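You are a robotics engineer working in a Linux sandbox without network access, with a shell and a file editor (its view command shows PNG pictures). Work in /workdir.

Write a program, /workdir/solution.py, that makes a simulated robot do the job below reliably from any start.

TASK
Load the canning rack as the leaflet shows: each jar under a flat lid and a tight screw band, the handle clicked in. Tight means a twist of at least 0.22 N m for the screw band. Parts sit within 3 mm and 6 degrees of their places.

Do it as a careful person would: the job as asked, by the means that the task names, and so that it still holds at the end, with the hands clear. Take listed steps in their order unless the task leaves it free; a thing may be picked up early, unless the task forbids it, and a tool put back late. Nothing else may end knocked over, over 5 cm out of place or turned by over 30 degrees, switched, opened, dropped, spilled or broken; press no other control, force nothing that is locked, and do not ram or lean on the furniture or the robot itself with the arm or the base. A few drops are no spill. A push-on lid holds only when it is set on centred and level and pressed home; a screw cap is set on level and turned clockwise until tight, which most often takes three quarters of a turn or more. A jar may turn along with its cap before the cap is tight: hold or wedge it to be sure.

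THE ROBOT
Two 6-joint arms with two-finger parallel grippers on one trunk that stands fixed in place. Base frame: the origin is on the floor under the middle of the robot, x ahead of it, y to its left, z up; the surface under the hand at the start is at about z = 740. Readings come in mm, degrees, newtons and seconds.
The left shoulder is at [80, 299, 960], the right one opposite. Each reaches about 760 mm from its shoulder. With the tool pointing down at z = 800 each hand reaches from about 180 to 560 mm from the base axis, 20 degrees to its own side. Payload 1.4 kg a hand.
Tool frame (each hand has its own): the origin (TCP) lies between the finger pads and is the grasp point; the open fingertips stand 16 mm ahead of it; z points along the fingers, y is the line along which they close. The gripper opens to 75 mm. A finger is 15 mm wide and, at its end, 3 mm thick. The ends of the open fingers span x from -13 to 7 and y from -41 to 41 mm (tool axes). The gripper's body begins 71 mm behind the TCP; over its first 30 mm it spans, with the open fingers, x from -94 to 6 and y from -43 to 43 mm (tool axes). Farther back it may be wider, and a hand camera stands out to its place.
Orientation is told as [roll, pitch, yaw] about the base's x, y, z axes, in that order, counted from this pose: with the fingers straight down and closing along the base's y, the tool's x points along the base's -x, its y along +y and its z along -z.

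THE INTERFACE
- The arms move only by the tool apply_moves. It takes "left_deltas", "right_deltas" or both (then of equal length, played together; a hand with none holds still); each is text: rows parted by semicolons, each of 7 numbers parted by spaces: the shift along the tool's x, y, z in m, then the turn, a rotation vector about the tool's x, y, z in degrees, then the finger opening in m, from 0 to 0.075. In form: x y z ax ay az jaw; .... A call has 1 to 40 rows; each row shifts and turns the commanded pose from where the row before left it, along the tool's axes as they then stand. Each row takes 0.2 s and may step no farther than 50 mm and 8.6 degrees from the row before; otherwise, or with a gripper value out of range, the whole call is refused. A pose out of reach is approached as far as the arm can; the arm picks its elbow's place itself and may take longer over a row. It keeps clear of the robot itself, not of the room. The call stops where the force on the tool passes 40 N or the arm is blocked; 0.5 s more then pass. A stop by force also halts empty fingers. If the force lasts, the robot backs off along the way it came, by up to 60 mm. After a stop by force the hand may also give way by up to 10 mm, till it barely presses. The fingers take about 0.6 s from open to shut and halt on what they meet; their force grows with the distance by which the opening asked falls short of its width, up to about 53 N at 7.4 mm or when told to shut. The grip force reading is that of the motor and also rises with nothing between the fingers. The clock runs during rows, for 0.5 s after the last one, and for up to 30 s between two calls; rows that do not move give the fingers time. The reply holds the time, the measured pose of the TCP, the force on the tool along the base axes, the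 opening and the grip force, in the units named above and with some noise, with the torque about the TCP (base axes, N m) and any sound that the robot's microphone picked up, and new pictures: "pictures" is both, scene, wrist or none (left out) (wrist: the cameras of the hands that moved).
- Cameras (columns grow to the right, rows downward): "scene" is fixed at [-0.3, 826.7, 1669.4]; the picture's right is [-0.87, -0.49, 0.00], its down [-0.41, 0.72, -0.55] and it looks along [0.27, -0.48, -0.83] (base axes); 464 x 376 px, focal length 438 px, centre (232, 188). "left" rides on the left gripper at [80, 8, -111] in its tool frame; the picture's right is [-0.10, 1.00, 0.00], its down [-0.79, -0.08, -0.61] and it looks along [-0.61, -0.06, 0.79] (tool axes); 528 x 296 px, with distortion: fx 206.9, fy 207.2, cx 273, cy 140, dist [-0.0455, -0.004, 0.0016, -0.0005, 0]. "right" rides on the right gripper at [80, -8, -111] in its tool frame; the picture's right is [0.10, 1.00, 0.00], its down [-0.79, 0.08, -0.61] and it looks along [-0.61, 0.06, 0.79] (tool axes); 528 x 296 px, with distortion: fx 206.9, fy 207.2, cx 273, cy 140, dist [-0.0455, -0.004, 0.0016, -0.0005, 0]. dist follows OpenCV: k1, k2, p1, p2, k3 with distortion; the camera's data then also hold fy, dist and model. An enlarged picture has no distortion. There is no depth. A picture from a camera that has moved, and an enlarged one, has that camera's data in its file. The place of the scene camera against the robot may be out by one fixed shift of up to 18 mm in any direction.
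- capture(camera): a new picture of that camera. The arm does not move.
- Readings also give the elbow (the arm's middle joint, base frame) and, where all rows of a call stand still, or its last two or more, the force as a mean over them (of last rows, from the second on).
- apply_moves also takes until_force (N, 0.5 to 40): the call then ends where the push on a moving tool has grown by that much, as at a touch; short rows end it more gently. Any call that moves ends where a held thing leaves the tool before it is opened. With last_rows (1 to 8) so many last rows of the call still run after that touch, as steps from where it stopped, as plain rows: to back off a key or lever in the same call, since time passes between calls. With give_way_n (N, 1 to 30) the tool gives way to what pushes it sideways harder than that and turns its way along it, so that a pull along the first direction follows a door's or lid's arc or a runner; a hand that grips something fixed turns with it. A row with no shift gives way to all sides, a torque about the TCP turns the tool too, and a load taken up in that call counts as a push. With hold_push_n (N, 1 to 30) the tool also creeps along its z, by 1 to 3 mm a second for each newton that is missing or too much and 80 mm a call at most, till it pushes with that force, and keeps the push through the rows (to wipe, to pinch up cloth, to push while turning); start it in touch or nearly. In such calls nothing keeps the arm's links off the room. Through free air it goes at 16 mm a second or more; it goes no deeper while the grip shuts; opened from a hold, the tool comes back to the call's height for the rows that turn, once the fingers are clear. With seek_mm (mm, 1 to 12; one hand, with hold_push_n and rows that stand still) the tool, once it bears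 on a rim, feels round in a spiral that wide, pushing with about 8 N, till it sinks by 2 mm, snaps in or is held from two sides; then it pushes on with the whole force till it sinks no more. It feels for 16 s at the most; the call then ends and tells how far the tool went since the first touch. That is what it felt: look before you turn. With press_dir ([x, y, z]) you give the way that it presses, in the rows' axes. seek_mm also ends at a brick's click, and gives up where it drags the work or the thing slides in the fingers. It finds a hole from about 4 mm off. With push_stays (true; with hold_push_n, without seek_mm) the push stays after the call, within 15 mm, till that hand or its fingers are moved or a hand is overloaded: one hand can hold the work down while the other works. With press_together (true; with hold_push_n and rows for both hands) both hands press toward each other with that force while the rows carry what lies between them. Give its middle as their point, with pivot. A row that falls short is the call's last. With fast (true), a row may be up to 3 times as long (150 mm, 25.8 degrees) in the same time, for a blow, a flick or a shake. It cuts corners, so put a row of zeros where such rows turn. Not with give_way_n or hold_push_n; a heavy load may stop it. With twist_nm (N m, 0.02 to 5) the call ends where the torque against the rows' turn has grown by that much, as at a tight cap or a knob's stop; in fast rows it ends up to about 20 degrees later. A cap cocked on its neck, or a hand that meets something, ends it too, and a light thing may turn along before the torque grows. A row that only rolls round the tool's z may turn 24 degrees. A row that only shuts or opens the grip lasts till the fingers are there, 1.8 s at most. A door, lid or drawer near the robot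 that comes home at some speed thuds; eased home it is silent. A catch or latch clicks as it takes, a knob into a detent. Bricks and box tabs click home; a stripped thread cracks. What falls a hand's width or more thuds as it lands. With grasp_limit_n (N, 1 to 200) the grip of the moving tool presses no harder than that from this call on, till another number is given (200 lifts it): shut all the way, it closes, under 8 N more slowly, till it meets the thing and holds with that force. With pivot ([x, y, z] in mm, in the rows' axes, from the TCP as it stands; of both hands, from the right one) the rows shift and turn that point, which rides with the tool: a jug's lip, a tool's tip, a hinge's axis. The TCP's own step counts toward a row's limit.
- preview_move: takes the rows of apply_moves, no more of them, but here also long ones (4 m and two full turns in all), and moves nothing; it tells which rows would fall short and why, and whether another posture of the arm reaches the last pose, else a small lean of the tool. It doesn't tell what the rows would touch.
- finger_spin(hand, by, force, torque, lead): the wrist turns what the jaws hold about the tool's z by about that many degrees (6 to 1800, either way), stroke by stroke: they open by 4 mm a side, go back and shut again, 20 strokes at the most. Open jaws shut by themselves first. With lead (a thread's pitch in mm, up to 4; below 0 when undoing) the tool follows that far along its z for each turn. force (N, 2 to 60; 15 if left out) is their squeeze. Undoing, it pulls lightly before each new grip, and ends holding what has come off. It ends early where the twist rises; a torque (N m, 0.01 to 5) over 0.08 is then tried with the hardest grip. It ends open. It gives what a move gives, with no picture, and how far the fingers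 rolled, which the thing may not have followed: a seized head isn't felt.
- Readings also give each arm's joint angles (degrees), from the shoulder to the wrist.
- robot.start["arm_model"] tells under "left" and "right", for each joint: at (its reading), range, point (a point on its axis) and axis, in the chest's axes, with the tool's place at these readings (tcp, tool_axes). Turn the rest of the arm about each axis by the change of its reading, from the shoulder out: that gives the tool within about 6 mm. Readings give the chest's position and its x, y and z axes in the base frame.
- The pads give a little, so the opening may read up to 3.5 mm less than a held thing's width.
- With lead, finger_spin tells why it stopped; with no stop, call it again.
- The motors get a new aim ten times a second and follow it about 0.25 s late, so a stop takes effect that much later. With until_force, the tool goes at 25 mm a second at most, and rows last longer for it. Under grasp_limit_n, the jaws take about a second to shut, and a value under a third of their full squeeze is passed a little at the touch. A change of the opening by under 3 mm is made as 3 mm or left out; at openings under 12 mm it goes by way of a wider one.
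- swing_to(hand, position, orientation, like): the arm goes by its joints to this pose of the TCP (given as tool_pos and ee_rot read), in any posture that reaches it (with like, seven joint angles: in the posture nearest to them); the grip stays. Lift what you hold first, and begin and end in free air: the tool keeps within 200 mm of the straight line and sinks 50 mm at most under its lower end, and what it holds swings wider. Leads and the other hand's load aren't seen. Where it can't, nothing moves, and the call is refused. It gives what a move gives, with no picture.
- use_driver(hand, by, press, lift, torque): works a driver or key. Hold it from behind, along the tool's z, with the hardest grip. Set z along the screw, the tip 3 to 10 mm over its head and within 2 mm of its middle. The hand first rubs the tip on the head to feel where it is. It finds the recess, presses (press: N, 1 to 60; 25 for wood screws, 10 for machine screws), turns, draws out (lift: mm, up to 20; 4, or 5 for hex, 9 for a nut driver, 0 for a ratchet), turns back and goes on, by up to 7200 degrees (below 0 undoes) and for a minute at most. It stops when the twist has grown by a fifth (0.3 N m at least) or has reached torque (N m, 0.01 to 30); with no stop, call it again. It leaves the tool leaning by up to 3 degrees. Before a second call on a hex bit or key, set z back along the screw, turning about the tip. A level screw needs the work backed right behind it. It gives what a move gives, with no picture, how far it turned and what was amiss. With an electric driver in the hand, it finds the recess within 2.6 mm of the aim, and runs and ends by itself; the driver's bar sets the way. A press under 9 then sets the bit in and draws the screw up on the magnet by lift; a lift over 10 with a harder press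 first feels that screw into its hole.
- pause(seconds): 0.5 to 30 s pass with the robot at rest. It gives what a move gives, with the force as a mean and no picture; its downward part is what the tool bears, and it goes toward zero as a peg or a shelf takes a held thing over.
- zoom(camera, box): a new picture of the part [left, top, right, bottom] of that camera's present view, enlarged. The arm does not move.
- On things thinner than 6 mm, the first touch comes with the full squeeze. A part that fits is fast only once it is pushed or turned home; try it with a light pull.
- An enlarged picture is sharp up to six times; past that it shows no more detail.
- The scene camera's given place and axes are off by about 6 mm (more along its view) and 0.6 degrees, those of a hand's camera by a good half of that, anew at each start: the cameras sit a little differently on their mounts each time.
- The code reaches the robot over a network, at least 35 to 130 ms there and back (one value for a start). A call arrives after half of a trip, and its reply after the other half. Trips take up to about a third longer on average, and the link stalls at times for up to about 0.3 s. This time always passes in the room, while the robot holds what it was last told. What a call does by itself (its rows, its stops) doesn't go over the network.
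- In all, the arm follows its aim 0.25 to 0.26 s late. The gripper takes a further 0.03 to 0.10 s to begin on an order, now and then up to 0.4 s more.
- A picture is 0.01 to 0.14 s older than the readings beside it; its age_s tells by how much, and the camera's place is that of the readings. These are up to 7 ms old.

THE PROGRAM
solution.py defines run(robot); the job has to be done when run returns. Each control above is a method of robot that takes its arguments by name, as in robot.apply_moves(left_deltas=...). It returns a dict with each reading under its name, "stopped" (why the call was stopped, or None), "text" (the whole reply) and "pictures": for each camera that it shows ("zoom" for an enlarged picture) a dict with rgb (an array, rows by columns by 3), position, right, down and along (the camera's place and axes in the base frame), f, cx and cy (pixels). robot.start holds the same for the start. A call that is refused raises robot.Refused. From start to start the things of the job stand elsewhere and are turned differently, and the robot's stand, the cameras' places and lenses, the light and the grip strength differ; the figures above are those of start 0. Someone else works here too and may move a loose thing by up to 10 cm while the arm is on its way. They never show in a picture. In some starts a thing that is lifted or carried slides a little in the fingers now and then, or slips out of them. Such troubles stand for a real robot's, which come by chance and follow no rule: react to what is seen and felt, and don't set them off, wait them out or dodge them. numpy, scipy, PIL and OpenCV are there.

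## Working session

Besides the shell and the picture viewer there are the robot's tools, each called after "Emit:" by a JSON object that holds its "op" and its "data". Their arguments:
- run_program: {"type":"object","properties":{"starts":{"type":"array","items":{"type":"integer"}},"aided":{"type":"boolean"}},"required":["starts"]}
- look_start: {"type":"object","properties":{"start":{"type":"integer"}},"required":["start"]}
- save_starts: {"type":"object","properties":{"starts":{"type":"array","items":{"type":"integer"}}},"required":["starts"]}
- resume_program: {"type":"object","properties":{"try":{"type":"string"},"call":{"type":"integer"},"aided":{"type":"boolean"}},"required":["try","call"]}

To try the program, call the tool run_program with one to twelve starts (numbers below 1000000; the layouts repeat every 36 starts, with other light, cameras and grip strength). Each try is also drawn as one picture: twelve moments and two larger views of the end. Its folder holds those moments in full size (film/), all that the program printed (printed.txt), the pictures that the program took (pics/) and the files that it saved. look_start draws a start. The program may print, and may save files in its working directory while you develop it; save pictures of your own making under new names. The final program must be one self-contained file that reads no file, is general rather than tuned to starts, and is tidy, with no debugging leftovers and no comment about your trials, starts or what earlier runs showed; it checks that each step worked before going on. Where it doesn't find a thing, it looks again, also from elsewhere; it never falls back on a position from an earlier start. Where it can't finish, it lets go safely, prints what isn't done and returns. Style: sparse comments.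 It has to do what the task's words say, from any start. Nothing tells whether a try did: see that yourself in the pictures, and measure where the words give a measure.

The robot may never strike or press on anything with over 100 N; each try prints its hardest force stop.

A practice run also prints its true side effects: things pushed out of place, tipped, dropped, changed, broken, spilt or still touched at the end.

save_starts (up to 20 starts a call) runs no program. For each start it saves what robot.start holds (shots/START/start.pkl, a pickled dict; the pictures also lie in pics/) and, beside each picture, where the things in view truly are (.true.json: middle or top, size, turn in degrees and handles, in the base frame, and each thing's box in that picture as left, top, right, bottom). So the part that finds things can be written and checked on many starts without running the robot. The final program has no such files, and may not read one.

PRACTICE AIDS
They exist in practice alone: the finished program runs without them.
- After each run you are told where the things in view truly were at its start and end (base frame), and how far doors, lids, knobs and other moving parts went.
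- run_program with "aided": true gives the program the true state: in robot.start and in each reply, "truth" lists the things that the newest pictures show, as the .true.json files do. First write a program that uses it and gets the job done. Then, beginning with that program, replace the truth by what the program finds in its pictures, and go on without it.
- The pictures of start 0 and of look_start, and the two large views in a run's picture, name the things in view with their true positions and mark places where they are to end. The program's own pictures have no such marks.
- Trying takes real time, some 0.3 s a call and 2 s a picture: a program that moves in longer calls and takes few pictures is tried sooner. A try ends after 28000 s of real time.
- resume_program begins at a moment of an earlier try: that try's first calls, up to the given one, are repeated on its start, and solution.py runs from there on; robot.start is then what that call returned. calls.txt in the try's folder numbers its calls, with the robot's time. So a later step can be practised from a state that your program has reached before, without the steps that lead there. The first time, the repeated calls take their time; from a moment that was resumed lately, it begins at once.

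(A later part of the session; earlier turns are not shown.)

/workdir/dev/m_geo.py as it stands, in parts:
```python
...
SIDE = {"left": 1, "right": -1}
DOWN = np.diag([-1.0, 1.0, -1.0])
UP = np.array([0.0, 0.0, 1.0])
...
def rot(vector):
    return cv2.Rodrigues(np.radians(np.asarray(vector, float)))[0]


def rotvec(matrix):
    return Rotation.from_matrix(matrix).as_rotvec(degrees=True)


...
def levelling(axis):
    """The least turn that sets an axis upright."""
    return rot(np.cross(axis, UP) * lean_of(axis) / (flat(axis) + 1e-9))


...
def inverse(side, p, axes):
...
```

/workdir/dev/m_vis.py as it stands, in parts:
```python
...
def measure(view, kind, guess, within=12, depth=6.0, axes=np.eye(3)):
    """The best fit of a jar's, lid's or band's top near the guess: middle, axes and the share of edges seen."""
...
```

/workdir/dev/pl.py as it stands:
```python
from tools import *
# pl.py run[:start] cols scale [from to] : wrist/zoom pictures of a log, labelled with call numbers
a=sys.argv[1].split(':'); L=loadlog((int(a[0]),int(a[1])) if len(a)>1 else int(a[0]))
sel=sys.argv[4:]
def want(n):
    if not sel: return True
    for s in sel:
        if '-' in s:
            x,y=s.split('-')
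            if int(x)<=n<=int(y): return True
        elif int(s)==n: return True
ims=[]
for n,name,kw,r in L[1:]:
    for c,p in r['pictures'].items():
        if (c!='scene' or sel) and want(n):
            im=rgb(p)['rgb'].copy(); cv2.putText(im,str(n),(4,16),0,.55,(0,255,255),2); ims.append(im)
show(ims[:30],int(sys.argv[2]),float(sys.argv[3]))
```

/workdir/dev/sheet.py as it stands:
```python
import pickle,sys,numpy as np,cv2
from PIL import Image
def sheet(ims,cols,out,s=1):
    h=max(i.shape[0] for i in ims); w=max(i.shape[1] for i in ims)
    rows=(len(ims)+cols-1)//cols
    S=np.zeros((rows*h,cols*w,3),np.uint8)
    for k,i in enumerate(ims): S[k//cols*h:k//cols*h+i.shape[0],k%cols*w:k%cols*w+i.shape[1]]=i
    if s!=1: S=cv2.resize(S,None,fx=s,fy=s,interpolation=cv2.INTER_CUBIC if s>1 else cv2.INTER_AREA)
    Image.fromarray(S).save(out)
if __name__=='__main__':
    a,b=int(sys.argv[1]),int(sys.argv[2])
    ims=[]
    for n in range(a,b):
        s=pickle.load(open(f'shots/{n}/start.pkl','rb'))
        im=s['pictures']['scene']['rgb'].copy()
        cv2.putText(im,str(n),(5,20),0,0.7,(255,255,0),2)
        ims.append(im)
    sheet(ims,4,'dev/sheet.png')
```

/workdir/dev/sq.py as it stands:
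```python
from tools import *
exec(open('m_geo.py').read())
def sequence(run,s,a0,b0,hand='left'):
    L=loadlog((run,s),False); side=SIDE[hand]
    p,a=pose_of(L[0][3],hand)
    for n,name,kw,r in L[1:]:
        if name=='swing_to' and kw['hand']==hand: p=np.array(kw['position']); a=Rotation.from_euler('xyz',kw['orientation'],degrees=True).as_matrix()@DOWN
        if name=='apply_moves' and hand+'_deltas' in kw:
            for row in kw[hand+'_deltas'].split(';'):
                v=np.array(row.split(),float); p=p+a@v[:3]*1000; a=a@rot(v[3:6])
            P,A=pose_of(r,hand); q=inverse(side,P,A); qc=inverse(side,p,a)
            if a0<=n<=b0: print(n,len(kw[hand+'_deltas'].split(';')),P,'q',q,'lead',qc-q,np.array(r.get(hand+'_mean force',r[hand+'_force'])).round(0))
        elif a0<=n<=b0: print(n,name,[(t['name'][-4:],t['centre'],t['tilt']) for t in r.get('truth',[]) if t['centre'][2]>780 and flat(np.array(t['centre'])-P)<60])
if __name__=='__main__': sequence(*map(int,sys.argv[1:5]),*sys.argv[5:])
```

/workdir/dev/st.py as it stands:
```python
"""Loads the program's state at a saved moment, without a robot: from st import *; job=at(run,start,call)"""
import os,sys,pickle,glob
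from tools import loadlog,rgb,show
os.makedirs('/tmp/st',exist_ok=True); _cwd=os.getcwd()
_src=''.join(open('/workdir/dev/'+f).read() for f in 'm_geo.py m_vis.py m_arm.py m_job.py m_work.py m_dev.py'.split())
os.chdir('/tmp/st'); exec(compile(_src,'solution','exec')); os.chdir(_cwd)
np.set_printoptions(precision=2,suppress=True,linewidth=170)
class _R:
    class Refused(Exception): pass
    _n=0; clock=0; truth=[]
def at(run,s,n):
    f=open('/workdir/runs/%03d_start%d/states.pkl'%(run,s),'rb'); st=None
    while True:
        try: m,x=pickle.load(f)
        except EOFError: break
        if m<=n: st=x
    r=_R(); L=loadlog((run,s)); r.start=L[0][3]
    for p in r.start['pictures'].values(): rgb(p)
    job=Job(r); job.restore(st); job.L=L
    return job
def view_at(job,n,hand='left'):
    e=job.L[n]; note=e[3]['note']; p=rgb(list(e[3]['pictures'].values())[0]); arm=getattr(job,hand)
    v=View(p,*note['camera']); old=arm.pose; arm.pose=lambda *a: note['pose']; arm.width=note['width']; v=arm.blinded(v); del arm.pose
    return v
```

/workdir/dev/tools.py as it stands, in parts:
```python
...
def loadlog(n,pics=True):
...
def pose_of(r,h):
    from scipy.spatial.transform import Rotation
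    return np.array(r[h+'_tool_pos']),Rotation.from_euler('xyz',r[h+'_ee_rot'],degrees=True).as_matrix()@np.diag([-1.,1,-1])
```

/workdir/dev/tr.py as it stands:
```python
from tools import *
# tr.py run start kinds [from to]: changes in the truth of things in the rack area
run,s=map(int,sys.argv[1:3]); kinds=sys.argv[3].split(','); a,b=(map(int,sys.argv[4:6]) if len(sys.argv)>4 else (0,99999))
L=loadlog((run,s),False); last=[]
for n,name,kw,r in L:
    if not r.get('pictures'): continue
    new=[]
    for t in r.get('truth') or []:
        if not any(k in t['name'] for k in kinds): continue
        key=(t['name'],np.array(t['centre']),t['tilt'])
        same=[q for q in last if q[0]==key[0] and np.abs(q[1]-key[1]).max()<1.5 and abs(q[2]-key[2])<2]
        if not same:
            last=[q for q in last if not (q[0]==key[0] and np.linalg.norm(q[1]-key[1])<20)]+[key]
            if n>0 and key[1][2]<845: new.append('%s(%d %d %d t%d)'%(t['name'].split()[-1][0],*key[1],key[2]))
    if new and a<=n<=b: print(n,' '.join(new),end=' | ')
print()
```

```bash
cd /workdir/dev; cat > drift.py <<'E'
from tools import *
exec(open('m_geo.py').read())
def seq(run,s,hand='left'):
    L=loadlog((run,s),False); side=SIDE[hand]; out=[]
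    p,a=pose_of(L[0][3],hand)
    for n,name,kw,r in L[1:]:
        if name=='swing_to' and kw['hand']==hand: p=np.array(kw['position']); a=Rotation.from_euler('xyz',kw['orientation'],degrees=True).as_matrix()@DOWN
        if name=='apply_moves' and hand+'_deltas' in kw and hand+'_tool_pos' in r:
            rows=kw[hand+'_deltas'].split(';')
            for row in rows:
                v=np.array(row.split(),float); p=p+a@v[:3]*1000; a=a@rot(v[3:6])
            P,A=pose_of(r,hand); q=inverse(side,P,A); qc=inverse(side,p,a)
            if all(float(x)==0 for row in rows[-3:] for x in row.split()[:6]) and len(rows)>3:
                out.append(np.r_[n,q,qc-q,np.array(r[hand+'_joint angles'])])
    return np.array(out)
if __name__=='__main__':
  for s in (18,2,7,1):
    o=seq(26,s); print(s)
    for a in range(0,1000,125):
        m=(o[:,0]>=a)&(o[:,0]<a+125)&(o[:,3]>60)
        if m.any(): print(a,m.sum(),((o[m,7:13].max(0)+o[m,7:13].min(0))/2).round(2), np.median(o[m,7:13],0).round(2))
    m=o[:,3]<55
    for r in o[m][:: max(1,m.sum()//8)]: print('  low',int(r[0]),r[1:7].round(1),r[7:13].round(2),r[13:])
E
python3 drift.py
```

```text
18
0 11 [-0.03 -0.87  0.62 -0.16 -0.01 -0.14] [-0.16 -1.1   0.48 -0.31  0.4  -0.35]
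125 15 [ 0.02 -0.64  0.28  0.09  0.2   0.13] [-0.07 -1.23 -0.42 -0.01  0.45 -0.05]
250 13 [ 0.07 -0.39 -0.26  0.09  0.23  0.22] [ 0.01 -1.52 -0.35  0.39 -0.28 -0.02]
375 3 [ 0.03 -0.72 -0.07  0.02  0.18  0.21] [-0.03  0.65 -0.56  0.62  0.45  0.33]
500 1 [-0.26 -1.8  -0.95  0.68 -0.54 -0.47] [-0.26 -1.8  -0.95  0.68 -0.54 -0.47]
625 1 [-0.12  0.5   1.16 -0.91  0.7   0.4 ] [-0.12  0.5   1.16 -0.91  0.7   0.4 ]
750 10 [-0.08 -0.46  0.44 -0.16 -0.07  0.15] [-0.35 -1.73  0.86 -0.02  0.36  0.52]
875 23 [ 0.11 -0.07 -0.41 -0.29  0.07  0.14] [ 0.18  0.51 -0.56 -0.32  0.4   0.29]
  low 9 [ 7.6 48.4 44.3 82.3 96.  70.7] [ 0.01  0.85 -0.41  0.05  0.72  0.46] [ 7.6 48.4  0.  44.4 82.2 96.  70.8]
  low 90 [-31.1  57.3  45.4  64.9  90.8  -1.8] [ 0.21 -0.09  1.68 -0.67  0.3   0.04] [-31.1  57.3   0.   45.4  64.9  90.8  -1.8]
  low 302 [26.3 67.8 43.1 32.  90.6 -0.1] [ 0.23  0.33 -0.77 -0.94  0.87  0.52] [26.3 67.6  0.  43.4 31.9 90.6  0. ]
  low 390 [ 10.3  62.2  43.9  57.  117.   60.9] [ 0.21  1.64 -1.87  1.31  1.12  0.79] [ 10.3  62.2   0.   43.9  57.  116.9  60.9]
  low 513 [ 17.9  60.1  46.8  60.6 113.6  66.4] [ 0.22  0.86 -0.26  0.27  0.78  0.58] [ 17.9  60.    0.   46.8  60.5 113.5  66.3]
  low 567 [ 8.1 45.7 54.6 70.6 90.8 -0.1] [ 0.07 -2.55  1.85 -0.93 -0.87 -0.36] [ 8.1 45.7  0.  54.6 70.7 90.8  0. ]
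  low 601 [ -1.3  51.9  49.4  62.8  83.8 -29.9] [-0.19 -1.84  0.47 -0.22  0.34 -0.14] [ -1.3  52.    0.   49.3  62.9  83.9 -29.8]
  low 666 [ -2.2  51.6  52.7  61.4 101.3  43.3] [ 0.01 -1.25 -1.85  1.12 -0.14 -0.05] [ -2.2  51.7   0.   52.5  61.5 101.4  43.3]
  low 717 [ -4.1  57.2  51.8  68.7 100.4  92.3] [-0.31 -1.71  0.47  0.64  0.59  0.63] [ -4.1  57.3   0.   51.9  68.6 100.4  92.3]
2
0 11 [-0.19 -0.25 -0.45 -0.66 -0.24 -0.11] [-0.23 -1.    0.48  0.57 -0.08 -0.4 ]
125 8 [-0.12 -0.78 -0.01 -0.25  0.39  0.07] [-0.11 -0.51  1.07 -1.04  0.11  0.21]
250 11 [-0.06 -0.91  0.29 -0.39  0.15 -0.2 ] [-0.03 -1.73  1.1  -1.19 -0.39 -0.38]
750 3 [ 0.18 -0.12 -0.22 -0.16 -0.04  0.04] [ 0.26  0.81  0.26 -0.7  -0.25  0.05]
875 2 [ 0.04  1.02 -0.6   0.11 -0.04  0.  ] [ 0.04  1.02 -0.6   0.11 -0.04  0.  ]
  low 9 [ 30.1  46.7  51.6  84.2 132.3  96.1] [ 0.14  0.95 -0.83  0.63  1.09  0.61] [ 30.1  46.7   0.   51.7  84.2 132.3  96.2]
  low 122 [-4.2 57.8 42.3 67.8 91.2 -0.8] [-0.18 -1.75 -0.92  0.45 -0.38 -0.27] [-4.2 57.8  0.  42.2 67.9 91.2 -0.8]
  low 319 [ 8.2 57.8 45.5 40.3 92.2 -0.7] [-0.25 -1.94  0.03 -0.09 -0.42 -0.42] [ 8.2 57.8  0.  45.6 40.3 92.1 -0.7]
  low 429 [ 15.1  63.3  46.2  40.3 121.7  43.6] [ 0.07  0.79  0.12 -0.1   0.98  0.11] [ 15.1  63.3   0.   46.2  40.2 121.7  43.5]
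  low 536 [ 15.2  63.3  46.   40.6 121.7  43.4] [ 0.05  0.41  0.96 -0.6   1.09  0.37] [ 15.2  63.3   0.   45.8  40.7 121.7  43.5]
  low 655 [ 15.3  63.6  44.2  40.1 121.9  43.9] [-0.13  0.4   2.03  0.24  0.81 -0.17] [ 15.3  63.7   0.   44.1  40.2 121.9  43.8]
  low 782 [ 15.2  63.2  46.1  40.7 121.9  43.6] [-0.01  0.41  1.11 -0.86  0.85  0.04] [ 15.2  63.2   0.   46.   40.7 121.9  43.6]
  low 957 [  6.5  62.2  46.7  45.7 121.7  49.1] [ 0.2   1.25 -0.79  0.44  0.87  0.58] [  6.5  62.2   0.   46.8  45.6 121.8  49.1]
  low 1179 [ -3.9  59.7  46.5  70.4 105.9  84.1] [ 0.47  1.42 -1.38  1.13  0.77  0.75] [ -3.9  59.8   0.   46.4  70.5 105.9  84.1]
7
0 12 [-0.1  -0.42  0.07 -1.04 -0.08 -0.14] [-0.03 -0.92  0.28 -0.13  0.31 -0.11]
125 18 [-0.05 -0.42  0.19 -0.4   0.02 -0.04] [-0.09 -1.25  0.28 -0.62  0.02 -0.15]
250 3 [-0.04 -0.17  0.16 -0.04 -0.38 -0.5 ] [-0.04 -1.36 -1.22  0.64 -0.03 -0.55]
375 4 [-0.11 -0.48  0.05 -0.48 -0.46 -0.18] [-0.1  -1.23  0.27 -0.75 -0.49 -0.44]
500 5 [-0.54 -0.79  1.31 -0.96  0.02 -0.08] [-0.55 -1.41  1.23 -0.07  0.65  0.37]
625 16 [-0.4  -0.51  0.21 -0.16  0.09 -0.1 ] [-0.22 -0.83  0.68 -0.39 -0.2   0.08]
750 36 [-0.08  0.04  0.25 -0.83  0.17  0.09] [-0.12 -0.87  0.82 -0.69 -0.02  0.32]
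  low 9 [ 13.   48.3  45.3  83.8 105.5  76.5] [ 0.2   1.37 -1.58  0.89  0.63  0.42] [ 12.9  48.2   0.   45.5  83.6 105.5  76.4]
  low 65 [-45.3  53.   53.8  49.1  92.2   3.5] [ 0.12  0.88  0.07 -0.12 -0.22 -0.  ] [-45.3  53.    0.   53.8  49.1  92.2   3.5]
  low 297 [ 14.4  65.3  42.1  58.9 133.6  72.4] [ 0.16  0.85 -0.05  0.01  0.37  0.53] [ 14.4  65.3   0.   42.   59.  133.6  72.4]
  low 379 [39.9 64.2 50.7 23.3 91.1  3.5] [-0.26 -1.43  0.78 -0.9   0.6   0.49] [39.9 64.2  0.  50.8 23.2 91.2  3.5]
  low 503 [ -2.3  60.1  44.8  73.3 105.9  83.5] [-0.4   1.43 -0.78  0.23 -0.49  0.46] [ -2.3  60.2   0.   44.6  73.4 106.   83.5]
  low 669 [ 8.4 45.1 47.3 79.8 91.3  4.7] [-0.16 -2.5   0.66 -0.78  0.01  0.3 ] [ 8.4 45.1  0.  47.4 79.7 91.2  4.7]
  low 681 [  5.2  48.9  47.3  85.1  91.  -34.9] [-0.12 -2.66  1.26 -0.85  0.24 -0.83] [  5.2  49.    0.   47.2  85.2  90.9 -34.9]
  low 775 [-19.4  38.4  49.8  80.9  91.2   3.3] [ 0.02  1.35 -0.89  0.15 -0.49  0.42] [-19.4  38.4   0.   49.7  81.   91.3   3.4]
  low 835 [-19.9  38.8  49.   81.4  91.1   3.2] [ 0.47  0.9  -0.18 -0.3  -0.35  0.77] [-19.8  38.8   0.   49.1  81.4  91.2   3.3]
1
0 15 [-0.04 -0.05  0.05 -0.16  0.06 -0.01] [-0.08  0.24  0.3  -0.52  0.29 -0.27]
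125 18 [ 0.01 -0.33 -0.03  0.04  0.03 -0.1 ] [-0.02 -1.09  0.08  0.05 -0.09 -0.1 ]
250 11 [ 0.   -0.67  0.67 -0.4  -0.15 -0.  ] [-0.02 -1.48  0.41 -0.37  0.04  0.03]
375 10 [-0.15 -0.35  0.09  0.03 -0.02  0.25] [-0.28 -1.28  0.33  0.32 -0.15  0.69]
500 7 [-0.04 -0.91 -0.43  0.24  0.09  0.39] [-0.07 -1.05  0.34  0.82  0.56  0.96]
625 6 [ 0.01  0.09 -0.44  0.09  0.01  0.45] [-0.1  -0.7   0.19  0.74  0.07  0.74]
  low 42 [-19.3  39.7  48.6  84.   91.    0.9] [ 0.46  1.11 -1.55  0.37 -0.08 -0.49] [-19.3  39.6   0.   48.7  83.9  91.    0.9]
  low 48 [-38.   56.2  45.9  71.3  90.8   1.2] [ 0.16  1.32 -0.84  0.31 -0.48 -0.44] [-38.   56.3   0.   45.8  71.4  90.8   1.2]
  low 54 [ 2.6 52.  45.  75.9 90.1  0.2] [-0.03  0.41 -0.61 -0.55  0.03 -0.31] [ 2.6 52.   0.  45.1 75.8 90.1  0.1]
  low 63 [ 1.5 56.7 45.4 71.1 90.   0.1] [-0.24 -1.16 -1.51  1.19 -0.49 -0.32] [ 1.6 56.7  0.  45.3 71.2 90.   0.2]
  low 71 [12.5 53.3 43.2 77.  89.8 -0.1] [-0.15  0.09 -0.65 -1.08  0.31 -0.35] [12.5 53.3  0.  43.2 77.  89.8 -0.1]
  low 83 [11.8 54.4 49.3 69.3 89.9  0.3] [-0.26 -0.78 -2.62  1.72 -0.31  0.17] [11.8 54.4  0.  49.4 69.3 90.   0.2]
  low 148 [-19.2  39.8  47.9  83.8  90.8   0.8] [ 0.42  0.97 -0.9   0.56  0.61 -0.42] [-19.2  39.9   0.   47.8  83.8  90.8   0.8]
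  low 150 [-44.7  59.   43.4  48.1  91.6   1.4] [ 0.1   1.13 -1.31 -0.89  0.64  0.74] [-44.7  58.9   0.   43.5  48.   91.6   1.4]
  low 291 [ 52.5  68.5  48.   27.  114.6  25.5] [-0.5   0.49  0.97 -1.43  0.57  0.55] [ 52.5  68.5   0.   48.   27.  114.6  25.5]
  low 317 [  0.6  55.7  55.   73.3 100.6  93.5] [-0.46 -1.94  1.14  0.57  0.64  0.58] [  0.6  55.7   0.   55.   73.2 100.6  93.6]
  low 324 [  0.6  56.4  54.   73.6 100.6  93.2] [-0.42 -1.78  0.89  0.52  0.62  0.99] [  0.6  56.5   0.   54.   73.6 100.6  93.2]
  low 408 [25.5 63.6 54.8 27.7 90.5  0. ] [-0.16  1.39 -1.   -0.19 -0.61 -0.53] [25.5 63.6  0.  54.8 27.7 90.5  0. ]
  low 546 [29.4 59.6 54.5 55.1 90.1 -1. ] [ 0.16  1.41 -0.46 -0.56  0.58  0.29] [29.4 59.7  0.  54.4 55.1 90.1 -1. ]
  low 629 [29.9 58.3 48.9 60.3 90.8  0.1] [ 0.33  1.92 -1.82  1.46  0.46  0.72] [29.9 58.2  0.  49.1 60.2 90.8  0.1]
  low 631 [30.  39.2 55.  69.9 90.7  0.3] [ 0.17 -0.24 -2.44  1.73  0.33  0.48] [30.  39.2  0.  55.  69.9 90.7  0.2]
```

```bash
cd /workdir/dev; python3 pl.py 026:4 3 0.8 685 692 694 701 704 707 709 716 725; python3 tr.py 26 4 band 660 900; python3 sq.py 26 4 709 726
```

```text
805 b(412 187 754 t180) | 
709 zoom [(' jar', [334.0, 227.0, 784.0], 0), (' lid', [329.0, 229.0, 822.0], 6)]
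710 12 [348.2 -55.  785.4] q [ 49.46  33.93 113.73  -4.33  86.54   2.22] lead [ 0.68 -1.25  3.7  -6.72  2.01 -0.6 ] [ 1. -0.  1.]
711 4 [350.9 -57.4 772.7] q [ 49.44  36.32 113.69  -7.17  86.65   2.19] lead [ 0.74  0.83  4.53 -9.15  2.8  -1.18] [-5.  5. 12.]
712 swing_to []
713 1 [351.3 -57.2 772.7] q [ 49.35  36.31 113.78  -7.36  86.56   2.2 ] lead [ 0.09  0.01 -0.09  0.18  0.09 -0.01] [0. 0. 0.]
714 4 [354.9 -58.  822.8] q [ 49.08  29.24 111.39   1.41  86.55   2.12] lead [ 0.02 -1.78 -1.11  1.85 -0.11 -0.19] [-0. -0. -2.]
715 18 [334.7 228.7 872.7] q [ 14.23  10.19 117.72  44.79  89.73   1.03] lead [-0.46  1.1   0.26 -0.55  0.4  -0.31] [ 0. -0.  1.]
716 zoom [(' jar', [334.0, 227.0, 784.0], 0), (' lid', [329.0, 229.0, 822.0], 6)]
717 11 [340.1 225.5 858.1] q [ 11.53  10.77 120.43  46.36  98.36  71.09] lead [-0.49  1.06  2.2   0.84  1.4   2.71] [ 1. -1. 10.]
718 5 [330.  230.3 830. ] q [ 11.38  13.35 124.64  41.65  99.18  73.33] lead [-0.32  1.15  0.52 -0.94  0.58  0.48] [ 0. -0.  1.]
719 3 [331.2 229.9 830. ] q [ 11.36  13.35 124.63  41.36  99.1   73.26] lead [ 0.02 -0.    0.01 -0.14  0.09  0.06] [-0.  0. -1.]
720 1 [333.3 229.1 830. ] q [ 11.41  13.36 124.6   40.88  99.05  73.23] lead [-0.03 -0.01  0.04  0.34  0.13  0.09] [-0. -0.  0.]
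721 1 [333.3 229.1 830. ] q [ 11.41  13.36 124.6   40.88  99.05  73.23] lead [-0.03 -0.01  0.04  0.34  0.13  0.09] [-0. -0. -0.]
722 8 [332.5 229.1 871. ] q [ 11.42   8.52 119.84  50.38  99.02  73.23] lead [-0.19 -0.92 -1.54  1.04  0.15 -0.05] [-0.  1. -1.]
723 zoom [(' jar', [334.0, 227.0, 784.0], 0), (' lid', [333.0, 227.0, 821.0], 0)]
724 16 [330.8 229.3 881.6] q [ 13.91 -19.42 150.82   7.67  89.09   1.14] lead [-0.51 -1.    0.98 -0.98 -0.61 -0.43] [ 1. -1.  0.]
725 zoom [(' jar', [334.0, 227.0, 784.0], 0), (' lid', [333.0, 227.0, 821.0], 0)]
726 1 [330.3 229.6 881.8] q [ 13.87 -19.75 151.08   7.55  89.06   1.11] lead [-0.46 -0.67  0.72 -0.85 -0.59 -0.4 ] [ 2. -1.  0.]
```

View /workdir/dev/sheet.png

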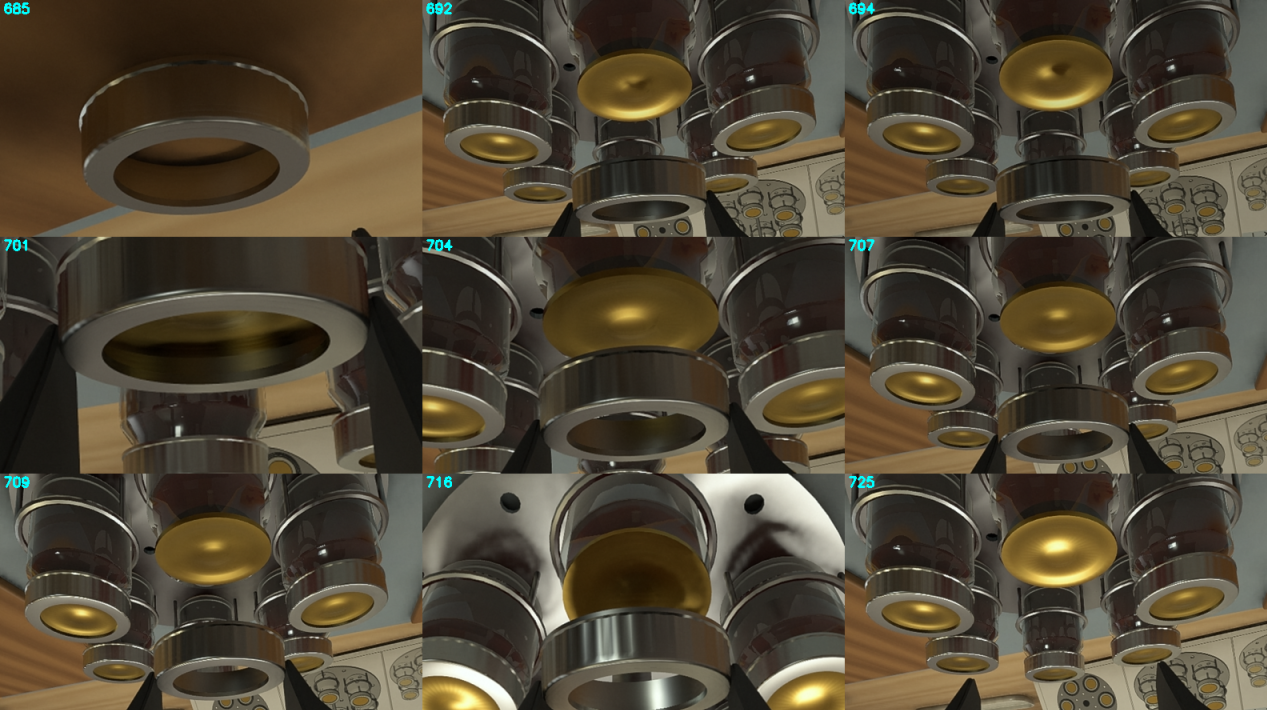

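```bash
cd /workdir/dev; cat > a1.py <<'E'
from st import *
job=at(26,4,690); L=job.L
for n in (685,692,694,701,704,707,709):
    v=view_at(job,n); p,axes=L[n][3]['note']['pose']
    tb=[(t['centre'],t['tilt']) for t in L[n][3].get('truth',[]) if 'band' in t['name'] and np.linalg.norm(np.array(t['centre'])-p)<70]
    print(n,p,tb)
    if n==685: continue
    top=np.array([-3.7,0,8.4]); ax=np.array([-np.sin(np.radians(44)),0,-np.cos(np.radians(44))])
    for within in (10,16,22):
      for dz in (0,-6):
        c,own,share=measure(v,'band',p+axes@top+dz*UP,within,4.0,levelling(axes@ax).T)
        print('   ',within,dz,(c-p)@axes,c-p-axes@top,round(share,2),rotvec(own))
E
python3 a1.py | grep -v identify; python3 sq.py 26 4 685 690
```

```text
685 [577.06 -45.19 797.36] []
692 [327.53 227.05 883.27] []
    10 0 [-2.12  0.39  8.16] [-1.16  0.72 -0.92] 0.49 [ 9.67 -7.13  0.68]
    10 -6 [-1.02 -0.18 13.74] [ 1.65 -0.62 -5.71] 0.86 [0.43 1.79 0.  ]
    16 0 [13.16  4.68 -8.16] [-21.6   10.66   0.33] 0.64 [0.59 3.81 0.  ]
    16 -6 [-1.02 -0.18 13.74] [ 1.65 -0.62 -5.71] 0.86 [0.43 1.79 0.  ]
    22 0 [  8.29 -19.98  -5.86] [-23.08 -14.48   1.99] 0.75 [ 3.8  11.25  0.33]
    22 -6 [-1.02 -0.18 13.74] [ 1.65 -0.62 -5.71] 0.86 [0.43 1.79 0.  ]
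694 [326.91 227.93 888.94] []
    10 0 [11.    8.58 -8.95] [-19.61  14.15   2.42] 0.44 [ 8.12 -2.59  0.82]
    10 -6 [-1.01 -0.16 13.71] [ 1.62 -0.59 -5.7 ] 0.82 [0.41 1.87 0.  ]
    16 0 [  3.95 -18.84   0.7 ] [-15.37 -15.38   0.3 ] 0.79 [ 4.06 11.38  0.32]
    16 -6 [-1.01 -0.16 13.71] [ 1.62 -0.59 -5.7 ] 0.82 [0.41 1.87 0.  ]
    22 0 [12.85  4.58 -7.42] [-20.92  10.37   0.04] 0.57 [-0.2   3.86  0.  ]
    22 -6 [-1.01 -0.16 13.71] [ 1.62 -0.59 -5.7 ] 0.82 [0.41 1.87 0.  ]
701 [332.23 227.09 839.46] []
    10 0 [ 2.23 -3.65  4.18] [-7.97 -1.65 -0.28] 0.4 [ 4.51  8.45 -0.1 ]
    10 -6 [-0.67 -0.09 11.73] [-0.38  0.03 -4.48] 0.99 [ 0.59  0.97 -0.02]
    16 0 [-0.62 -0.09 11.65] [-0.46  0.06 -4.45] 0.99 [ 0.6   0.99 -0.02]
    16 -6 [ 5.42 -2.66  4.36] [-10.04  -0.05  -2.37] 0.55 [ 3.24 -1.72  0.74]
    22 0 [-0.62 -0.09 11.65] [-0.46  0.06 -4.45] 0.99 [ 0.6   0.99 -0.02]
    22 -6 [ 5.42 -2.66  4.36] [-10.04  -0.05  -2.37] 0.55 [ 3.24 -1.72  0.74]
704 [335.24 225.34 859.54] []
    10 0 [ 7.55  2.81 -1.8 ] [-13.75   6.6    2.42] 0.6 [ 3.87  6.1  -0.19]
    10 -6 [-0.73 -0.16 12.01] [-0.54 -0.   -4.65] 0.95 [ 1.64  5.19 -0.01]
    16 0 [-0.64 -0.15 11.87] [-0.68  0.04 -4.58] 0.94 [ 1.65  5.24 -0.01]
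    16 -6 [-0.73 -0.16 12.01] [-0.54 -0.   -4.65] 0.95 [ 1.64  5.19 -0.01]
    22 0 [-0.64 -0.15 11.87] [-0.68  0.04 -4.58] 0.94 [ 1.65  5.24 -0.01]
    22 -6 [-0.73 -0.16 12.01] [-0.54 -0.   -4.65] 0.95 [ 1.64  5.19 -0.01]
707 [331.02 227.48 883.12] []
    10 0 [ 3.4  -1.17  3.09] [-8.87  1.12 -0.33] 0.4 [-3.54 -2.14 -0.32]
    10 -6 [-0.97 -0.14 12.29] [ 0.27 -0.2  -4.74] 0.96 [ 0.06 -0.46 -0.01]
    16 0 [-0.91 -0.13 12.2 ] [ 0.17 -0.17 -4.71] 0.96 [ 0.06 -0.43 -0.01]
    16 -6 [-0.97 -0.14 12.29] [ 0.27 -0.2  -4.74] 0.96 [ 0.06 -0.46 -0.01]
    22 0 [-0.91 -0.13 12.2 ] [ 0.17 -0.17 -4.71] 0.96 [ 0.06 -0.43 -0.01]
    22 -6 [-0.97 -0.14 12.29] [ 0.27 -0.2  -4.74] 0.96 [ 0.06 -0.46 -0.01]
709 [331.3  227.47 885.1 ] []
    10 0 [ 3.62 -1.27  2.4 ] [-9.47  1.18  0.  ] 0.42 [-4.47 -2.8  -0.34]
    10 -6 [-0.92 -0.1  12.21] [ 0.23 -0.14 -4.71] 0.99 [ 0.03 -0.88 -0.01]
    16 0 [-0.86 -0.09 12.11] [ 0.13 -0.11 -4.67] 0.99 [ 0.04 -0.85 -0.01]
    16 -6 [-0.93 -0.1  12.22] [ 0.25 -0.14 -4.72] 0.99 [ 0.03 -0.89 -0.01]
    22 0 [-0.86 -0.09 12.11] [ 0.13 -0.11 -4.67] 0.99 [ 0.04 -0.85 -0.01]
    22 -6 [-0.93 -0.1  12.22] [ 0.25 -0.14 -4.72] 0.99 [ 0.03 -0.89 -0.01]
685 zoom []
686 3 [574.8 -40.6 781. ] q [33.15 62.73 62.34 13.07 89.3   2.12] lead [ 0.44 -2.08  0.46 -0.86  0.82  0.46] [ 3. -2. -0.]
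687 4 [574.  -41.  764.5] q [33.25 64.42 62.98 10.73 89.43  2.27] lead [ 0.35  1.45  0.23 -0.75  0.7   0.33] [ 0. -0.  0.]
688 3 [576.4 -41.  766. ] q [33.1  64.43 62.88 10.33 89.32  2.22] lead [0.15 0.   0.09 0.02 0.11 0.05] [ 0. -1. -0.]
689 1 [576.5 -40.7 765.9] q [33.07 64.42 62.92 10.29 89.3   2.19] lead [0.18 0.01 0.04 0.05 0.13 0.08] [ 1. -1. -0.]
690 4 [577.  -41.  795.2] q [33.07 61.31 62.09 14.03 89.31  2.19] lead [ 0.08 -2.38 -1.44  1.63  0.04 -0.  ] [ 0. -0. -1.]
```

```bash
cd /workdir/dev; cat > a2.py <<'E'
from tools import *
L=loadlog((26,4),False)
for n in (710,711):
    print(L[n][2]); print(L[n][3]['text'])
print([(t['name'],t['centre']) for t in L[0][3]['truth']])
E
python3 a2.py | cut -c1-1500
```

```text
{'left_deltas': '-0.021620 -0.029406 0.024703 3.199663 3.198917 4.108200 0.000000;-0.015148 -0.026053 0.015765 2.902717 -0.436942 3.430545 0.000000;-0.014904 -0.027845 0.015829 2.933973 -0.438418 3.404701 0.000000;-0.014664 -0.029652 0.015902 2.965340 -0.439215 3.356716 0.000000;-0.014413 -0.031466 0.015983 2.996906 -0.438398 3.301347 0.000000;-0.014141 -0.033281 0.016070 3.028648 -0.435796 3.250283 0.000000;-0.010238 -0.034810 0.015507 3.019554 0.430854 3.198779 0.000000;-0.009513 -0.036333 0.015298 2.991790 0.590215 3.194552 0.000000;0.000000 0.000000 0.000000 0.000000 0.000000 0.000000 0.000000;0.032075 0.001530 0.028704 -0.133633 0.051146 -0.141167 0.000000;0.023613 0.001263 0.026115 -0.132857 -0.017121 -0.140090 0.000000;0.000000 0.000000 0.000000 0.000000 0.000000 0.000000 0.000000', 'pictures': 'none'}
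clock: 1020.8
left_tool_pos: [348.2, -55.0, 785.4]
left_ee_rot: [-5.1, -36.5, -46.7]
left_force: [0.9, -0.1, 0.6]
left_torque: [0.06, 0.03, -0.02]
left_grip_width: 52.7
left_gripper_force: 59.2
left_joint angles: [49.4, 33.9, 0.0, 113.8, -4.4, 86.5, 2.2]
left_elbow: [169.1, 173.0, 1179.0]
right_tool_pos: [276.7, -432.0, 1009.3]
right_ee_rot: [-0.3, -0.5, -29.9]
right_force: [0.8, -0.9, -0.7]
right_torque: [0.01, -0.06, -0.02]
right_grip_width: 75.0
right_gripper_force: 0.1
right_joint angles: [-31.0, 5.4, 0.0, 92.2, 81.9, 90.3, -1.1]
right_elbow: [98.9, -323.0, 1223.1]
left joints allow a turn about the tool's z of: [120.0, -120.0]
chest position: [-0.1, -0.1, 960.0]
chest axes: [[1.0, 0.0, 0.0], [0.0, 1.0, 0.0], [0.0, 0.0, 1.0]]
{'left_deltas': '0.016902 0.001305 0.012392 0.171823 2.696333 0.023055 0.000000;0.000701 0.002477 0.007592 -1.054351 -2.726755 0.594945 0.000000;0.000000 0.000000 0.000000 0.000000 0.000000 0.000000 0.000000;0.000000 0.000000 0.000000 0.000000 0.000000 0.000000 0.000000', 'pictures': 'none'}
clock: 1022.0
left_tool_pos: [350.9, -57.4, 772.7]
left_ee_rot: [-5.0, -37.0, -46.7]
left_force: [-0.5, 0.2, 0.1]
left_mean force: [-4.92, 5.08, 11.92]
left_torque: [-0.02, -0.03, 0.04]
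left_grip_width: 52.7
left_gripper_force: 59.6
left_joint angles: [49.4, 36.3, 0.0, 113.8, -7.3, 86.6, 2.2]
left_elbow: [174.9, 166.0, 1172.9]
right_tool_pos: [277.1, -431.7, 1009.1]
right_ee_rot: [-0.2, -0.5, -29.8]
right_force: [-0.1, 0.6, -0.6]
right_mean force: [1.88, -0.89, 0.31]
right_torque: [0.01, -0.01, -0.01]
right_grip_width: 75.0
right_gripper_force: 0.1
right_joint angles: [-30.9, 5.4, 0.0, 92.2, 81.9, 90.2, -1.1]
right_elbow: [98.9, -323.0, 1223.1]
left joints allow a turn about the tool's z of: [120.0, -120.0]
chest position: [-0.1, -0.1, 960.0]
chest axes: [[1.0, 0.0, 0.0], [0.0, 1.0, 0.0], [0.0, 0.0, 1.0]]
stops so far: 1, the hardest at 40 N
stopped in row 4 (left hand): the force on the tool passed its limit at 40 N (the readings are from after the stop); the commanded pose is now the measured one
[('canning rack', [415.0, 196.0, 759.0]), ('filled jelly jar', [315.0, 696.0, 767.0]), ('flat jar lid', [318.0, -20.0, 770.0]), ('filled jelly jar', [349.0, 505.0, 787.0]), ('flat jar lid', [318.0, -110.0, 770.0]), ('filled jelly jar', [349.0, 396.0, 787.0]), ('flat jar lid', [318.0, -200.0, 770.0]), ('filled jelly jar', [481.0, 610.0, 787.0]), ('flat jar lid', [402.0, -20.0, 770.0]), ('filled jelly jar', [449.0, 506.0, 787.0]), ('flat jar lid', [402.0, -110.0, 770.0]), ('filled jelly jar', [450.0, 416.0, 787.0]), ('flat jar lid', [402.0, -200.0, 770.0]), ('screw band', [490.0, -2.0, 757.0]), ('screw band', [456.0, -94.0, 757.0]), ('screw band', [471.0, -205.0, 757.0])]
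```

```bash
cd /workdir/dev; python3 sq.py 26 4 690 711 | grep -v zoom; cat > a3.py <<'E'
from tools import *
L=loadlog((26,4),False)
for n in range(690,710):
    t=L[n][3].get('text','').splitlines()
    print(n,[l for l in t if not l.startswith(('left_', 'right_', 'clock', 'chest'))][:3])
E
python3 a3.py | cut -c1-250
```

```text
690 4 [577.  -41.  795.2] q [33.07 61.31 62.09 14.03 89.31  2.19] lead [ 0.08 -2.38 -1.44  1.63  0.04 -0.  ] [ 0. -0. -1.]
691 17 [329.  228.9 878.5] q [ 14.15 -19.56 151.82   6.62  89.25   1.32] lead [-0.74 -0.85 -0.02  1.95 -0.77 -0.61] [ 1. -1.  0.]
693 5 [329.  229.6 884.8] q [ 13.91 -20.55 150.79   8.63  89.06   1.21] lead [-0.51 -0.42 -2.05  1.57 -0.58 -0.51] [ 0. -1. -1.]
695 5 [332.4 228.3 848. ] q [ 14.24  -6.55 145.54  10.09  89.49   1.32] lead [-0.09  0.99 -1.45  1.63  0.17 -0.17] [-2.  0. -0.]
696 3 [335.6 227.6 846.1] q [ 14.22  -5.73 145.53   8.87  89.49   1.3 ] lead [ 0.02 -0.3   0.    0.33  0.    0.02] [0. 0. 1.]
697 4 [334.3 228.5 839.2] q [ 14.12  -4.06 145.51   8.44  89.46   1.14] lead [0.11 1.9  0.44 1.43 0.05 0.15] [-1.  0.  5.]
698 4 [329.8 228.6 834.9] q [ 14.4   -5.64 149.08   4.34  89.65   1.36] lead [ 0.25  0.34  0.63  4.56 -0.55  0.5 ] [ 1. -0.  3.]
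699 5 [330.5 228.6 832.8] q [ 14.3   -8.4  155.26  -5.09  89.57   1.49] lead [-0.06  0.23  5.77 -5.39 -0.85  0.46] [-2.  1. 12.]
700 5 [332.1 228.4 834. ] q [ 14.31  -6.53 151.46   0.15  89.62   1.32] lead [-0.01 -0.12  4.65 -2.63 -0.    0.15] [-3.  0.  8.]
703 7 [336.4 227.  856.5] q [ 14.36  -6.92 143.52  12.48  89.6    1.34] lead [-0.17 -4.53  3.6  -4.13 -0.05  0.05] [ 0. -0. -3.]
706 6 [332.6 229.2 879.4] q [ 14.   -15.55 146.7   12.13  89.42   1.36] lead [-0.59 -4.86  5.1  -5.44 -0.94 -0.39] [ 1. -1. -0.]
708 5 [332.9 229.2 881.5] q [ 14.04 -16.06 146.7   12.24  89.49   1.31] lead [-0.63 -4.91  4.03 -3.92 -1.01 -0.6 ] [ 1. -1. -1.]
710 12 [348.2 -55.  785.4] q [ 49.46  33.93 113.73  -4.33  86.54   2.22] lead [ 0.68 -1.25  3.7  -6.72  2.01 -0.6 ] [ 1. -0.  1.]
711 4 [350.9 -57.4 772.7] q [ 49.44  36.32 113.69  -7.17  86.65   2.19] lead [ 0.74  0.83  4.53 -9.15  2.8  -1.18] [-5.  5. 12.]
690 ["left joints allow a turn about the tool's z of: [120.0, -110.0]"]
691 ["left joints allow a turn about the tool's z of: [130.0, -120.0]"]
692 ['2.11 times; it has an f, cx and cy of its own']
693 ["left joints allow a turn about the tool's z of: [120.0, -120.0]"]
694 ['2.11 times; it has an f, cx and cy of its own']
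695 ["left joints allow a turn about the tool's z of: [120.0, -120.0]"]
696 ["left joints allow a turn about the tool's z of: [120.0, -120.0]"]
697 ["left joints allow a turn about the tool's z of: [130.0, -120.0]"]
698 ["left joints allow a turn about the tool's z of: [130.0, -120.0]"]
699 ["left joints allow a turn about the tool's z of: [130.0, -120.0]"]
700 ["left joints allow a turn about the tool's z of: [130.0, -120.0]"]
701 ['4.91 times; it has an f, cx and cy of its own']
702 ['2.07 times; it has an f, cx and cy of its own']
703 ["left joints allow a turn about the tool's z of: [120.0, -120.0]"]
704 ['3.00 times; it has an f, cx and cy of its own']
705 ['2.07 times; it has an f, cx and cy of its own']
706 ["left joints allow a turn about the tool's z of: [120.0, -120.0]"]
707 ['2.07 times; it has an f, cx and cy of its own']
708 ["left joints allow a turn about the tool's z of: [120.0, -120.0]"]
709 ['2.07 times; it has an f, cx and cy of its own']
```

```bash
cd /workdir; grep -l preview_move runs/*/calls.txt | head; cd dev; cat > a4.py <<'E'
from tools import *
import glob,pickle
for f in sorted(glob.glob('../runs/00*/log.pkl'))+sorted(glob.glob('../runs/01*/log.pkl')):
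    fh=open(f,'rb'); k=0
    while True:
        try: n,name,kw,r=pickle.load(fh)
        except Exception: break
        if name=='preview_move' and k<3:
            print(f,n,str(kw)[:200]); print(r.get('text')); print([x for x in r]); k+=1
E
python3 a4.py | head -40 | cut -c1-600
```

```text
runs/006_start0/calls.txt
runs/018_start6/calls.txt
../runs/006_start0/log.pkl 53 {'left_deltas': '0 0 0 0 0 0 0.075'}
every row is in reach
['stopped', 'text', 'every row is in reach', 'truth', 'pictures']
../runs/018_start6/log.pkl 3 {'left_deltas': '-0.023764 -0.108375 0.169137 -3.500543 9.888524 44.423233 0.075000;0.007878 0.000000 0.001389 0.000000 0.000000 0.000000 0.075000;0.007878 0.000000 0.001389 0.000000 0.000000 0.000000
left hand would fall short: row 25, 26, 27, 28, 29, 30, 31, 32, 33, 34, 35 (row 25: the arm would meet the robot's body; short by 10.0 mm and 0.0 degrees; no clear posture reaches the last pose from here)
['stopped', 'text', 'left hand would fall short', 'truth', 'pictures', 'wall', 'cpu', 'note']
../runs/018_start6/log.pkl 4 {'left_deltas': '-0.023764 -0.108375 0.169137 0.384011 0.396943 44.500538 0.075000;0.008000 0.000000 0.000000 0.000000 0.000000 0.000000 0.075000;0.008000 0.000000 0.000000 0.000000 0.000000 0.000000 
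left hand would fall short: row 25, 26, 27, 28, 29, 30, 31, 32, 33, 34, 35 (row 25: the arm would meet the robot's body; short by 10.0 mm and 0.0 degrees; no clear posture reaches the last pose from here)
['stopped', 'text', 'left hand would fall short', 'truth', 'pictures', 'wall', 'cpu', 'note']
../runs/018_start6/log.pkl 5 {'left_deltas': '-0.023764 -0.108375 0.169137 4.265783 -9.094763 44.347174 0.075000;0.007878 0.000000 -0.001389 0.000000 0.000000 0.000000 0.075000;0.007878 0.000000 -0.001389 0.000000 0.000000 0.0000
left hand would fall short: row 25, 26, 27, 28, 29, 30, 31, 32, 33, 34, 35 (row 25: the arm would meet the robot's body; short by 12.0 mm and 0.0 degrees; no clear posture reaches the last pose from here)
['stopped', 'text', 'left hand would fall short', 'truth', 'pictures', 'wall', 'cpu', 'note']
```

```bash
cd /workdir; sed -n '/^544 /,/^600 .*tight/p' runs/026_start9/notes.txt | sed -E 's/rack \([0-9 -]*\)//' | cut -c1-150; cat runs/026_start9/printed.txt | tail; for s in 1 2 4 7 9 10 16 17 18; do echo "== $s"; awk '/ wedge -/{l=l" "$6} / wedge plan/{l=""} / tight /{print l}' runs/026_start$s/notes.txt; done
```

```text
544 741s   lifted [4.0 0.3 0.2] (jar (510 297 806 -11 3) band (512 297 845 -143 3) rel -132.00 )
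547 745s strokes 5 190.00
   identify band [513.6 298.4 828.9] [-2.6 0.0 -2.1] share 0.98/0.5 lean [0.56 -0.00 0.00]
549 748s band height 2.69
553 753s regrip [-2.3 0.3 1.0]
555 761s stroke [0.59 1.10 1.33] [0.04 -0.17 0.03]
   identify band [513.0 299.7 826.2] [-0.64 1.35 -0.29] share 0.97/0.5 lean [0.42 -0.12 0.00]
559 769s band height 0.02
559 769s wedge plan 20 -1 80.00
563 775s regrip [-2.4 0.8 -4.9]
565 777s before (jar (509 299 784 -17 1) band (509 299 821 29 1) rel 46.00 )
568 780s wedge -14.00 12.16 0.06 (jar (509 301 789 -21 15) band (505 310 824 15 15) rel 36.00 )
570 781s wedge -18.00 13.66 0.04 (jar (509 301 789 -21 15) band (506 310 824 11 15) rel 32.00 )
572 783s wedge -22.00 14.07 0.09 (jar (509 301 789 -21 15) band (506 310 824 7 15) rel 28.00 )
574 784s wedge -26.00 14.28 0.05 (jar (509 301 789 -21 15) band (506 310 824 3 16) rel 24.00 )
576 785s wedge -30.00 14.51 0.09 (jar (509 301 789 -21 16) band (506 310 824 0 16) rel 21.00 )
578 786s wedge -34.00 14.80 0.09 (jar (509 301 789 -21 16) band (506 310 824 -3 16) rel 18.00 )
580 788s wedge -38.00 15.38 0.18 (jar (509 301 789 -21 16) band (506 310 824 -6 16) rel 15.00 )
582 789s wedge -42.00 15.71 0.19 (jar (509 301 789 -21 16) band (506 310 824 -10 16) rel 11.00 )
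584 790s wedge -46.00 15.96 0.27 (jar (509 301 789 -21 16) band (506 311 823 -13 16) rel 8.00 )
586 792s wedge -50.00 16.24 0.34 (jar (509 301 789 -21 16) band (506 311 823 -16 17) rel 5.00 )
588 793s wedge -54.00 16.54 0.44 (jar (510 301 789 -21 17) band (506 311 823 -18 17) rel 3.00 )
590 794s wedge -58.00 16.95 0.50 (jar (510 301 789 -21 17) band (506 311 823 -21 17) rel 0.00 )
592 796s wedge -62.00 17.69 0.50 (jar (510 301 789 -21 17) band (506 311 823 -24 17) rel -3.00 )
594 797s wedge -66.00 18.66 0.58 (jar (510 301 789 -22 17) band (506 311 823 -27 17) rel -5.00 )
   identify band [512.9 296.5 825.0] [-0.1 -3.2 -1.2] share 0.98/0.5 lean [-0.21 -0.52 0.00]
600 803s tight ([0.1 -3.1 -1.2] 0.56) (jar (510 296 784 -33 0) band (510 296 820 -46 0) rel -13.00 )
Not done, as the steps do not hold. Still left: 3 bands to screw tight, the handle to click in.
== 1
 0.13 0.30 0.29 0.48 0.56
 0.18 0.18 0.19 0.32 0.37 0.53
 0.36 0.48 0.68
 0.14 0.08 0.10 0.27 0.40 0.38 0.30 0.65
 0.08 0.14 0.20 0.37 0.11 0.34 0.37 0.48 0.70
 0.27 0.27 0.38 0.52 0.59
== 2
 0.36 0.50 0.71
 0.07 0.05 0.05 0.21 0.39 0.60
 0.10 0.20 0.29 0.35 0.53
 0.37 0.59
== 4
 0.12 0.23 0.32 0.44 0.34 0.36 0.37 0.47 0.53
 0.16 0.22 0.25 0.29 0.37 0.49 0.57
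 0.10 0.12 0.18 0.32 0.44 0.51 0.32 0.63
 0.09 0.11 0.11 0.13 0.21 0.34 0.49 0.66
 0.10 0.11 0.14 0.30 0.49 0.50 0.76
== 7
 0.22 0.39 0.45 0.65
 0.30 0.46 0.59
 0.04 0.08 0.08 0.09 0.08 0.13 0.15 0.17 0.23 0.27 0.34 0.48 0.68
 0.13 0.10 0.10 0.21 0.26 0.45 0.58
== 9
 0.14 0.22 0.28 0.18 0.21 0.28 0.36 0.50 0.53
 0.06 0.04 0.09 0.05 0.09 0.09 0.18 0.19 0.27 0.34 0.44 0.50 0.50 0.58
 0.08 0.08 0.14 0.11 0.22 0.29 0.50 0.35 0.73
== 10
 0.21 0.20 0.42 0.58
 0.15 0.18 0.40 0.22 0.28 0.28 0.39 0.64
 0.26 0.39 0.58
 0.10 0.09 0.11 0.11 0.19 0.27 0.39 0.41 0.53
 0.14 0.11 0.10 0.15 0.21 0.40 0.46 0.45 0.27 0.34 0.53
 0.19 0.33 0.44 0.32 0.28 0.38 0.61
== 16
 0.30 0.42 0.48 0.58
 0.07 0.04 0.07 0.07 0.13 0.12 0.18 0.19 0.32 0.50 0.52
 0.12 0.05 0.15 0.34 0.45 0.67
== 17
 0.13 0.16 0.27 0.12 0.18 0.27 0.24 0.30 0.41 0.40 0.59
 0.18 0.29 0.47 0.32 0.43 0.58
 0.11 0.13 0.10 0.13 0.26 0.49 0.64
 0.06 0.08 0.15 0.12 0.08 0.10 0.10 0.46 0.43 0.53
 0.26 0.44 0.63
 0.15 0.11 0.15 0.10 0.11 0.18 0.36 0.54
== 18
 0.20 0.19 0.33 0.39 0.57
 0.27 0.42 0.54
 0.11 0.31 0.37 0.59
 0.08 0.11 0.13 0.28 0.40 0.39 0.31 0.45 0.27 0.54
 0.13 0.12 0.11 0.25 0.40 0.36 0.31 0.56
```

```bash
cd /workdir; for r in 024_start0 024_start12 026_start1 026_start4 026_start7 026_start9 026_start10 026_start16 026_start17 026_start18; do echo "== $r"; awk '/ strokes /{l="t"$4"/"$5":"} /band height/{l=l" "$5} / wedge plan/{l=l" W"} / wedge -/{n=$4} / tight /{print l, n}' runs/$r/notes.txt; done
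```

```text
== 024_start0
t5/190.00: 4.08 1.74 -0.42 W -38.00
t5/190.00: 4.20 1.68 -0.67 W -34.00
t5/190.00: 4.37 1.70 -0.60 W -54.00
t5/190.00: 4.78 1.75 -0.20 W -46.00
t5/190.00: 4.33 1.76 -0.37 W -58.00
t5/190.00: 4.43 1.67 -0.60 W -62.00
== 024_start12
t10/190.00: 5.21 3.19 0.69 W -30.00
t10/190.00: 5.30 2.64 0.29 W -38.00
t5/190.00: 5.50 3.02 0.40 W -26.00
t5/190.00: 5.46 2.74 0.36 W -46.00
t5/190.00: 5.02 2.34 0.03 W -42.00
t5/190.00: 4.86 2.41 -0.10 W -42.00
== 026_start1
t10/190.00: 4.65 1.81 -0.50 W -30.00
t10/190.00: 4.84 2.17 -0.21 W -34.00
t5/190.00: 4.40 1.60 -0.62 W -22.00
t5/190.00: 4.77 1.91 -0.29 W -42.00
t5/190.00: 4.14 1.60 -0.68 W -46.00
t5/190.00: 4.17 1.87 -0.73 W -30.00
== 026_start4
t5/190.00: 4.68 2.21 -0.10 W -46.00
t5/190.00: 4.62 1.62 -0.84 W -38.00
t5/190.00: 4.72 2.32 -0.28 W -42.00
t5/190.00: 4.24 1.80 -0.41 W -42.00
t5/190.00: 4.46 1.50 -0.82 W -38.00
== 026_start7
t44/130.00: 3.70 2.24 0.14 W -1.35 W -1.28 W -26.00
t30/130.00: 3.47 1.84 0.27 W -1.53 W -22.00
t15/160.00: 4.55 2.25 0.07 W -62.00
t5/190.00: 3.33 0.94 -1.32 W -38.00
== 026_start9
t5/190.00: 3.00 0.23 W -2.64 W -46.00
t5/190.00: 2.69 0.02 W -66.00
t5/190.00: 2.44 0.28 W -2.44 W -46.00
== 026_start10
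t5/190.00: 4.45 1.77 -0.63 W -26.00
t5/190.00: 4.61 2.09 -0.27 W -42.00
t5/190.00: 4.55 1.95 -0.82 W -22.00
t5/190.00: 4.38 2.11 -0.27 W -46.00
t5/190.00: 4.13 1.75 -0.84 W -54.00
t5/190.00: 4.41 2.00 -0.65 W -38.00
== 026_start16
t34/130.00: 1.09 -2.78 W -2.66 W -26.00
t25/130.00: 2.61 0.50 W -2.50 W -54.00
t10/190.00: 3.42 0.49 W -1.78 W -34.00
== 026_start17
t5/190.00: 3.21 0.22 W -1.80 W -54.00
t5/190.00: 3.06 0.85 -1.48 W -34.00
t5/190.00: 3.21 0.82 -1.83 W -38.00
t5/190.00: 3.74 1.38 -0.59 W -1.08 W -50.00
t5/190.00: 3.77 1.62 -0.92 W -22.00
t5/190.00: 4.34 1.74 -0.48 W -42.00
== 026_start18
t30/120.00: 3.59 1.54 -2.63 W -1.59 W -30.00
t25/135.00: 2.65 1.23 -0.63 W -1.71 W -22.00
t10/190.00: 5.18 2.32 0.31 W -26.00
t5/190.00: 4.17 1.60 -0.53 W -50.00
t5/190.00: 5.33 2.95 0.63 W -42.00
```

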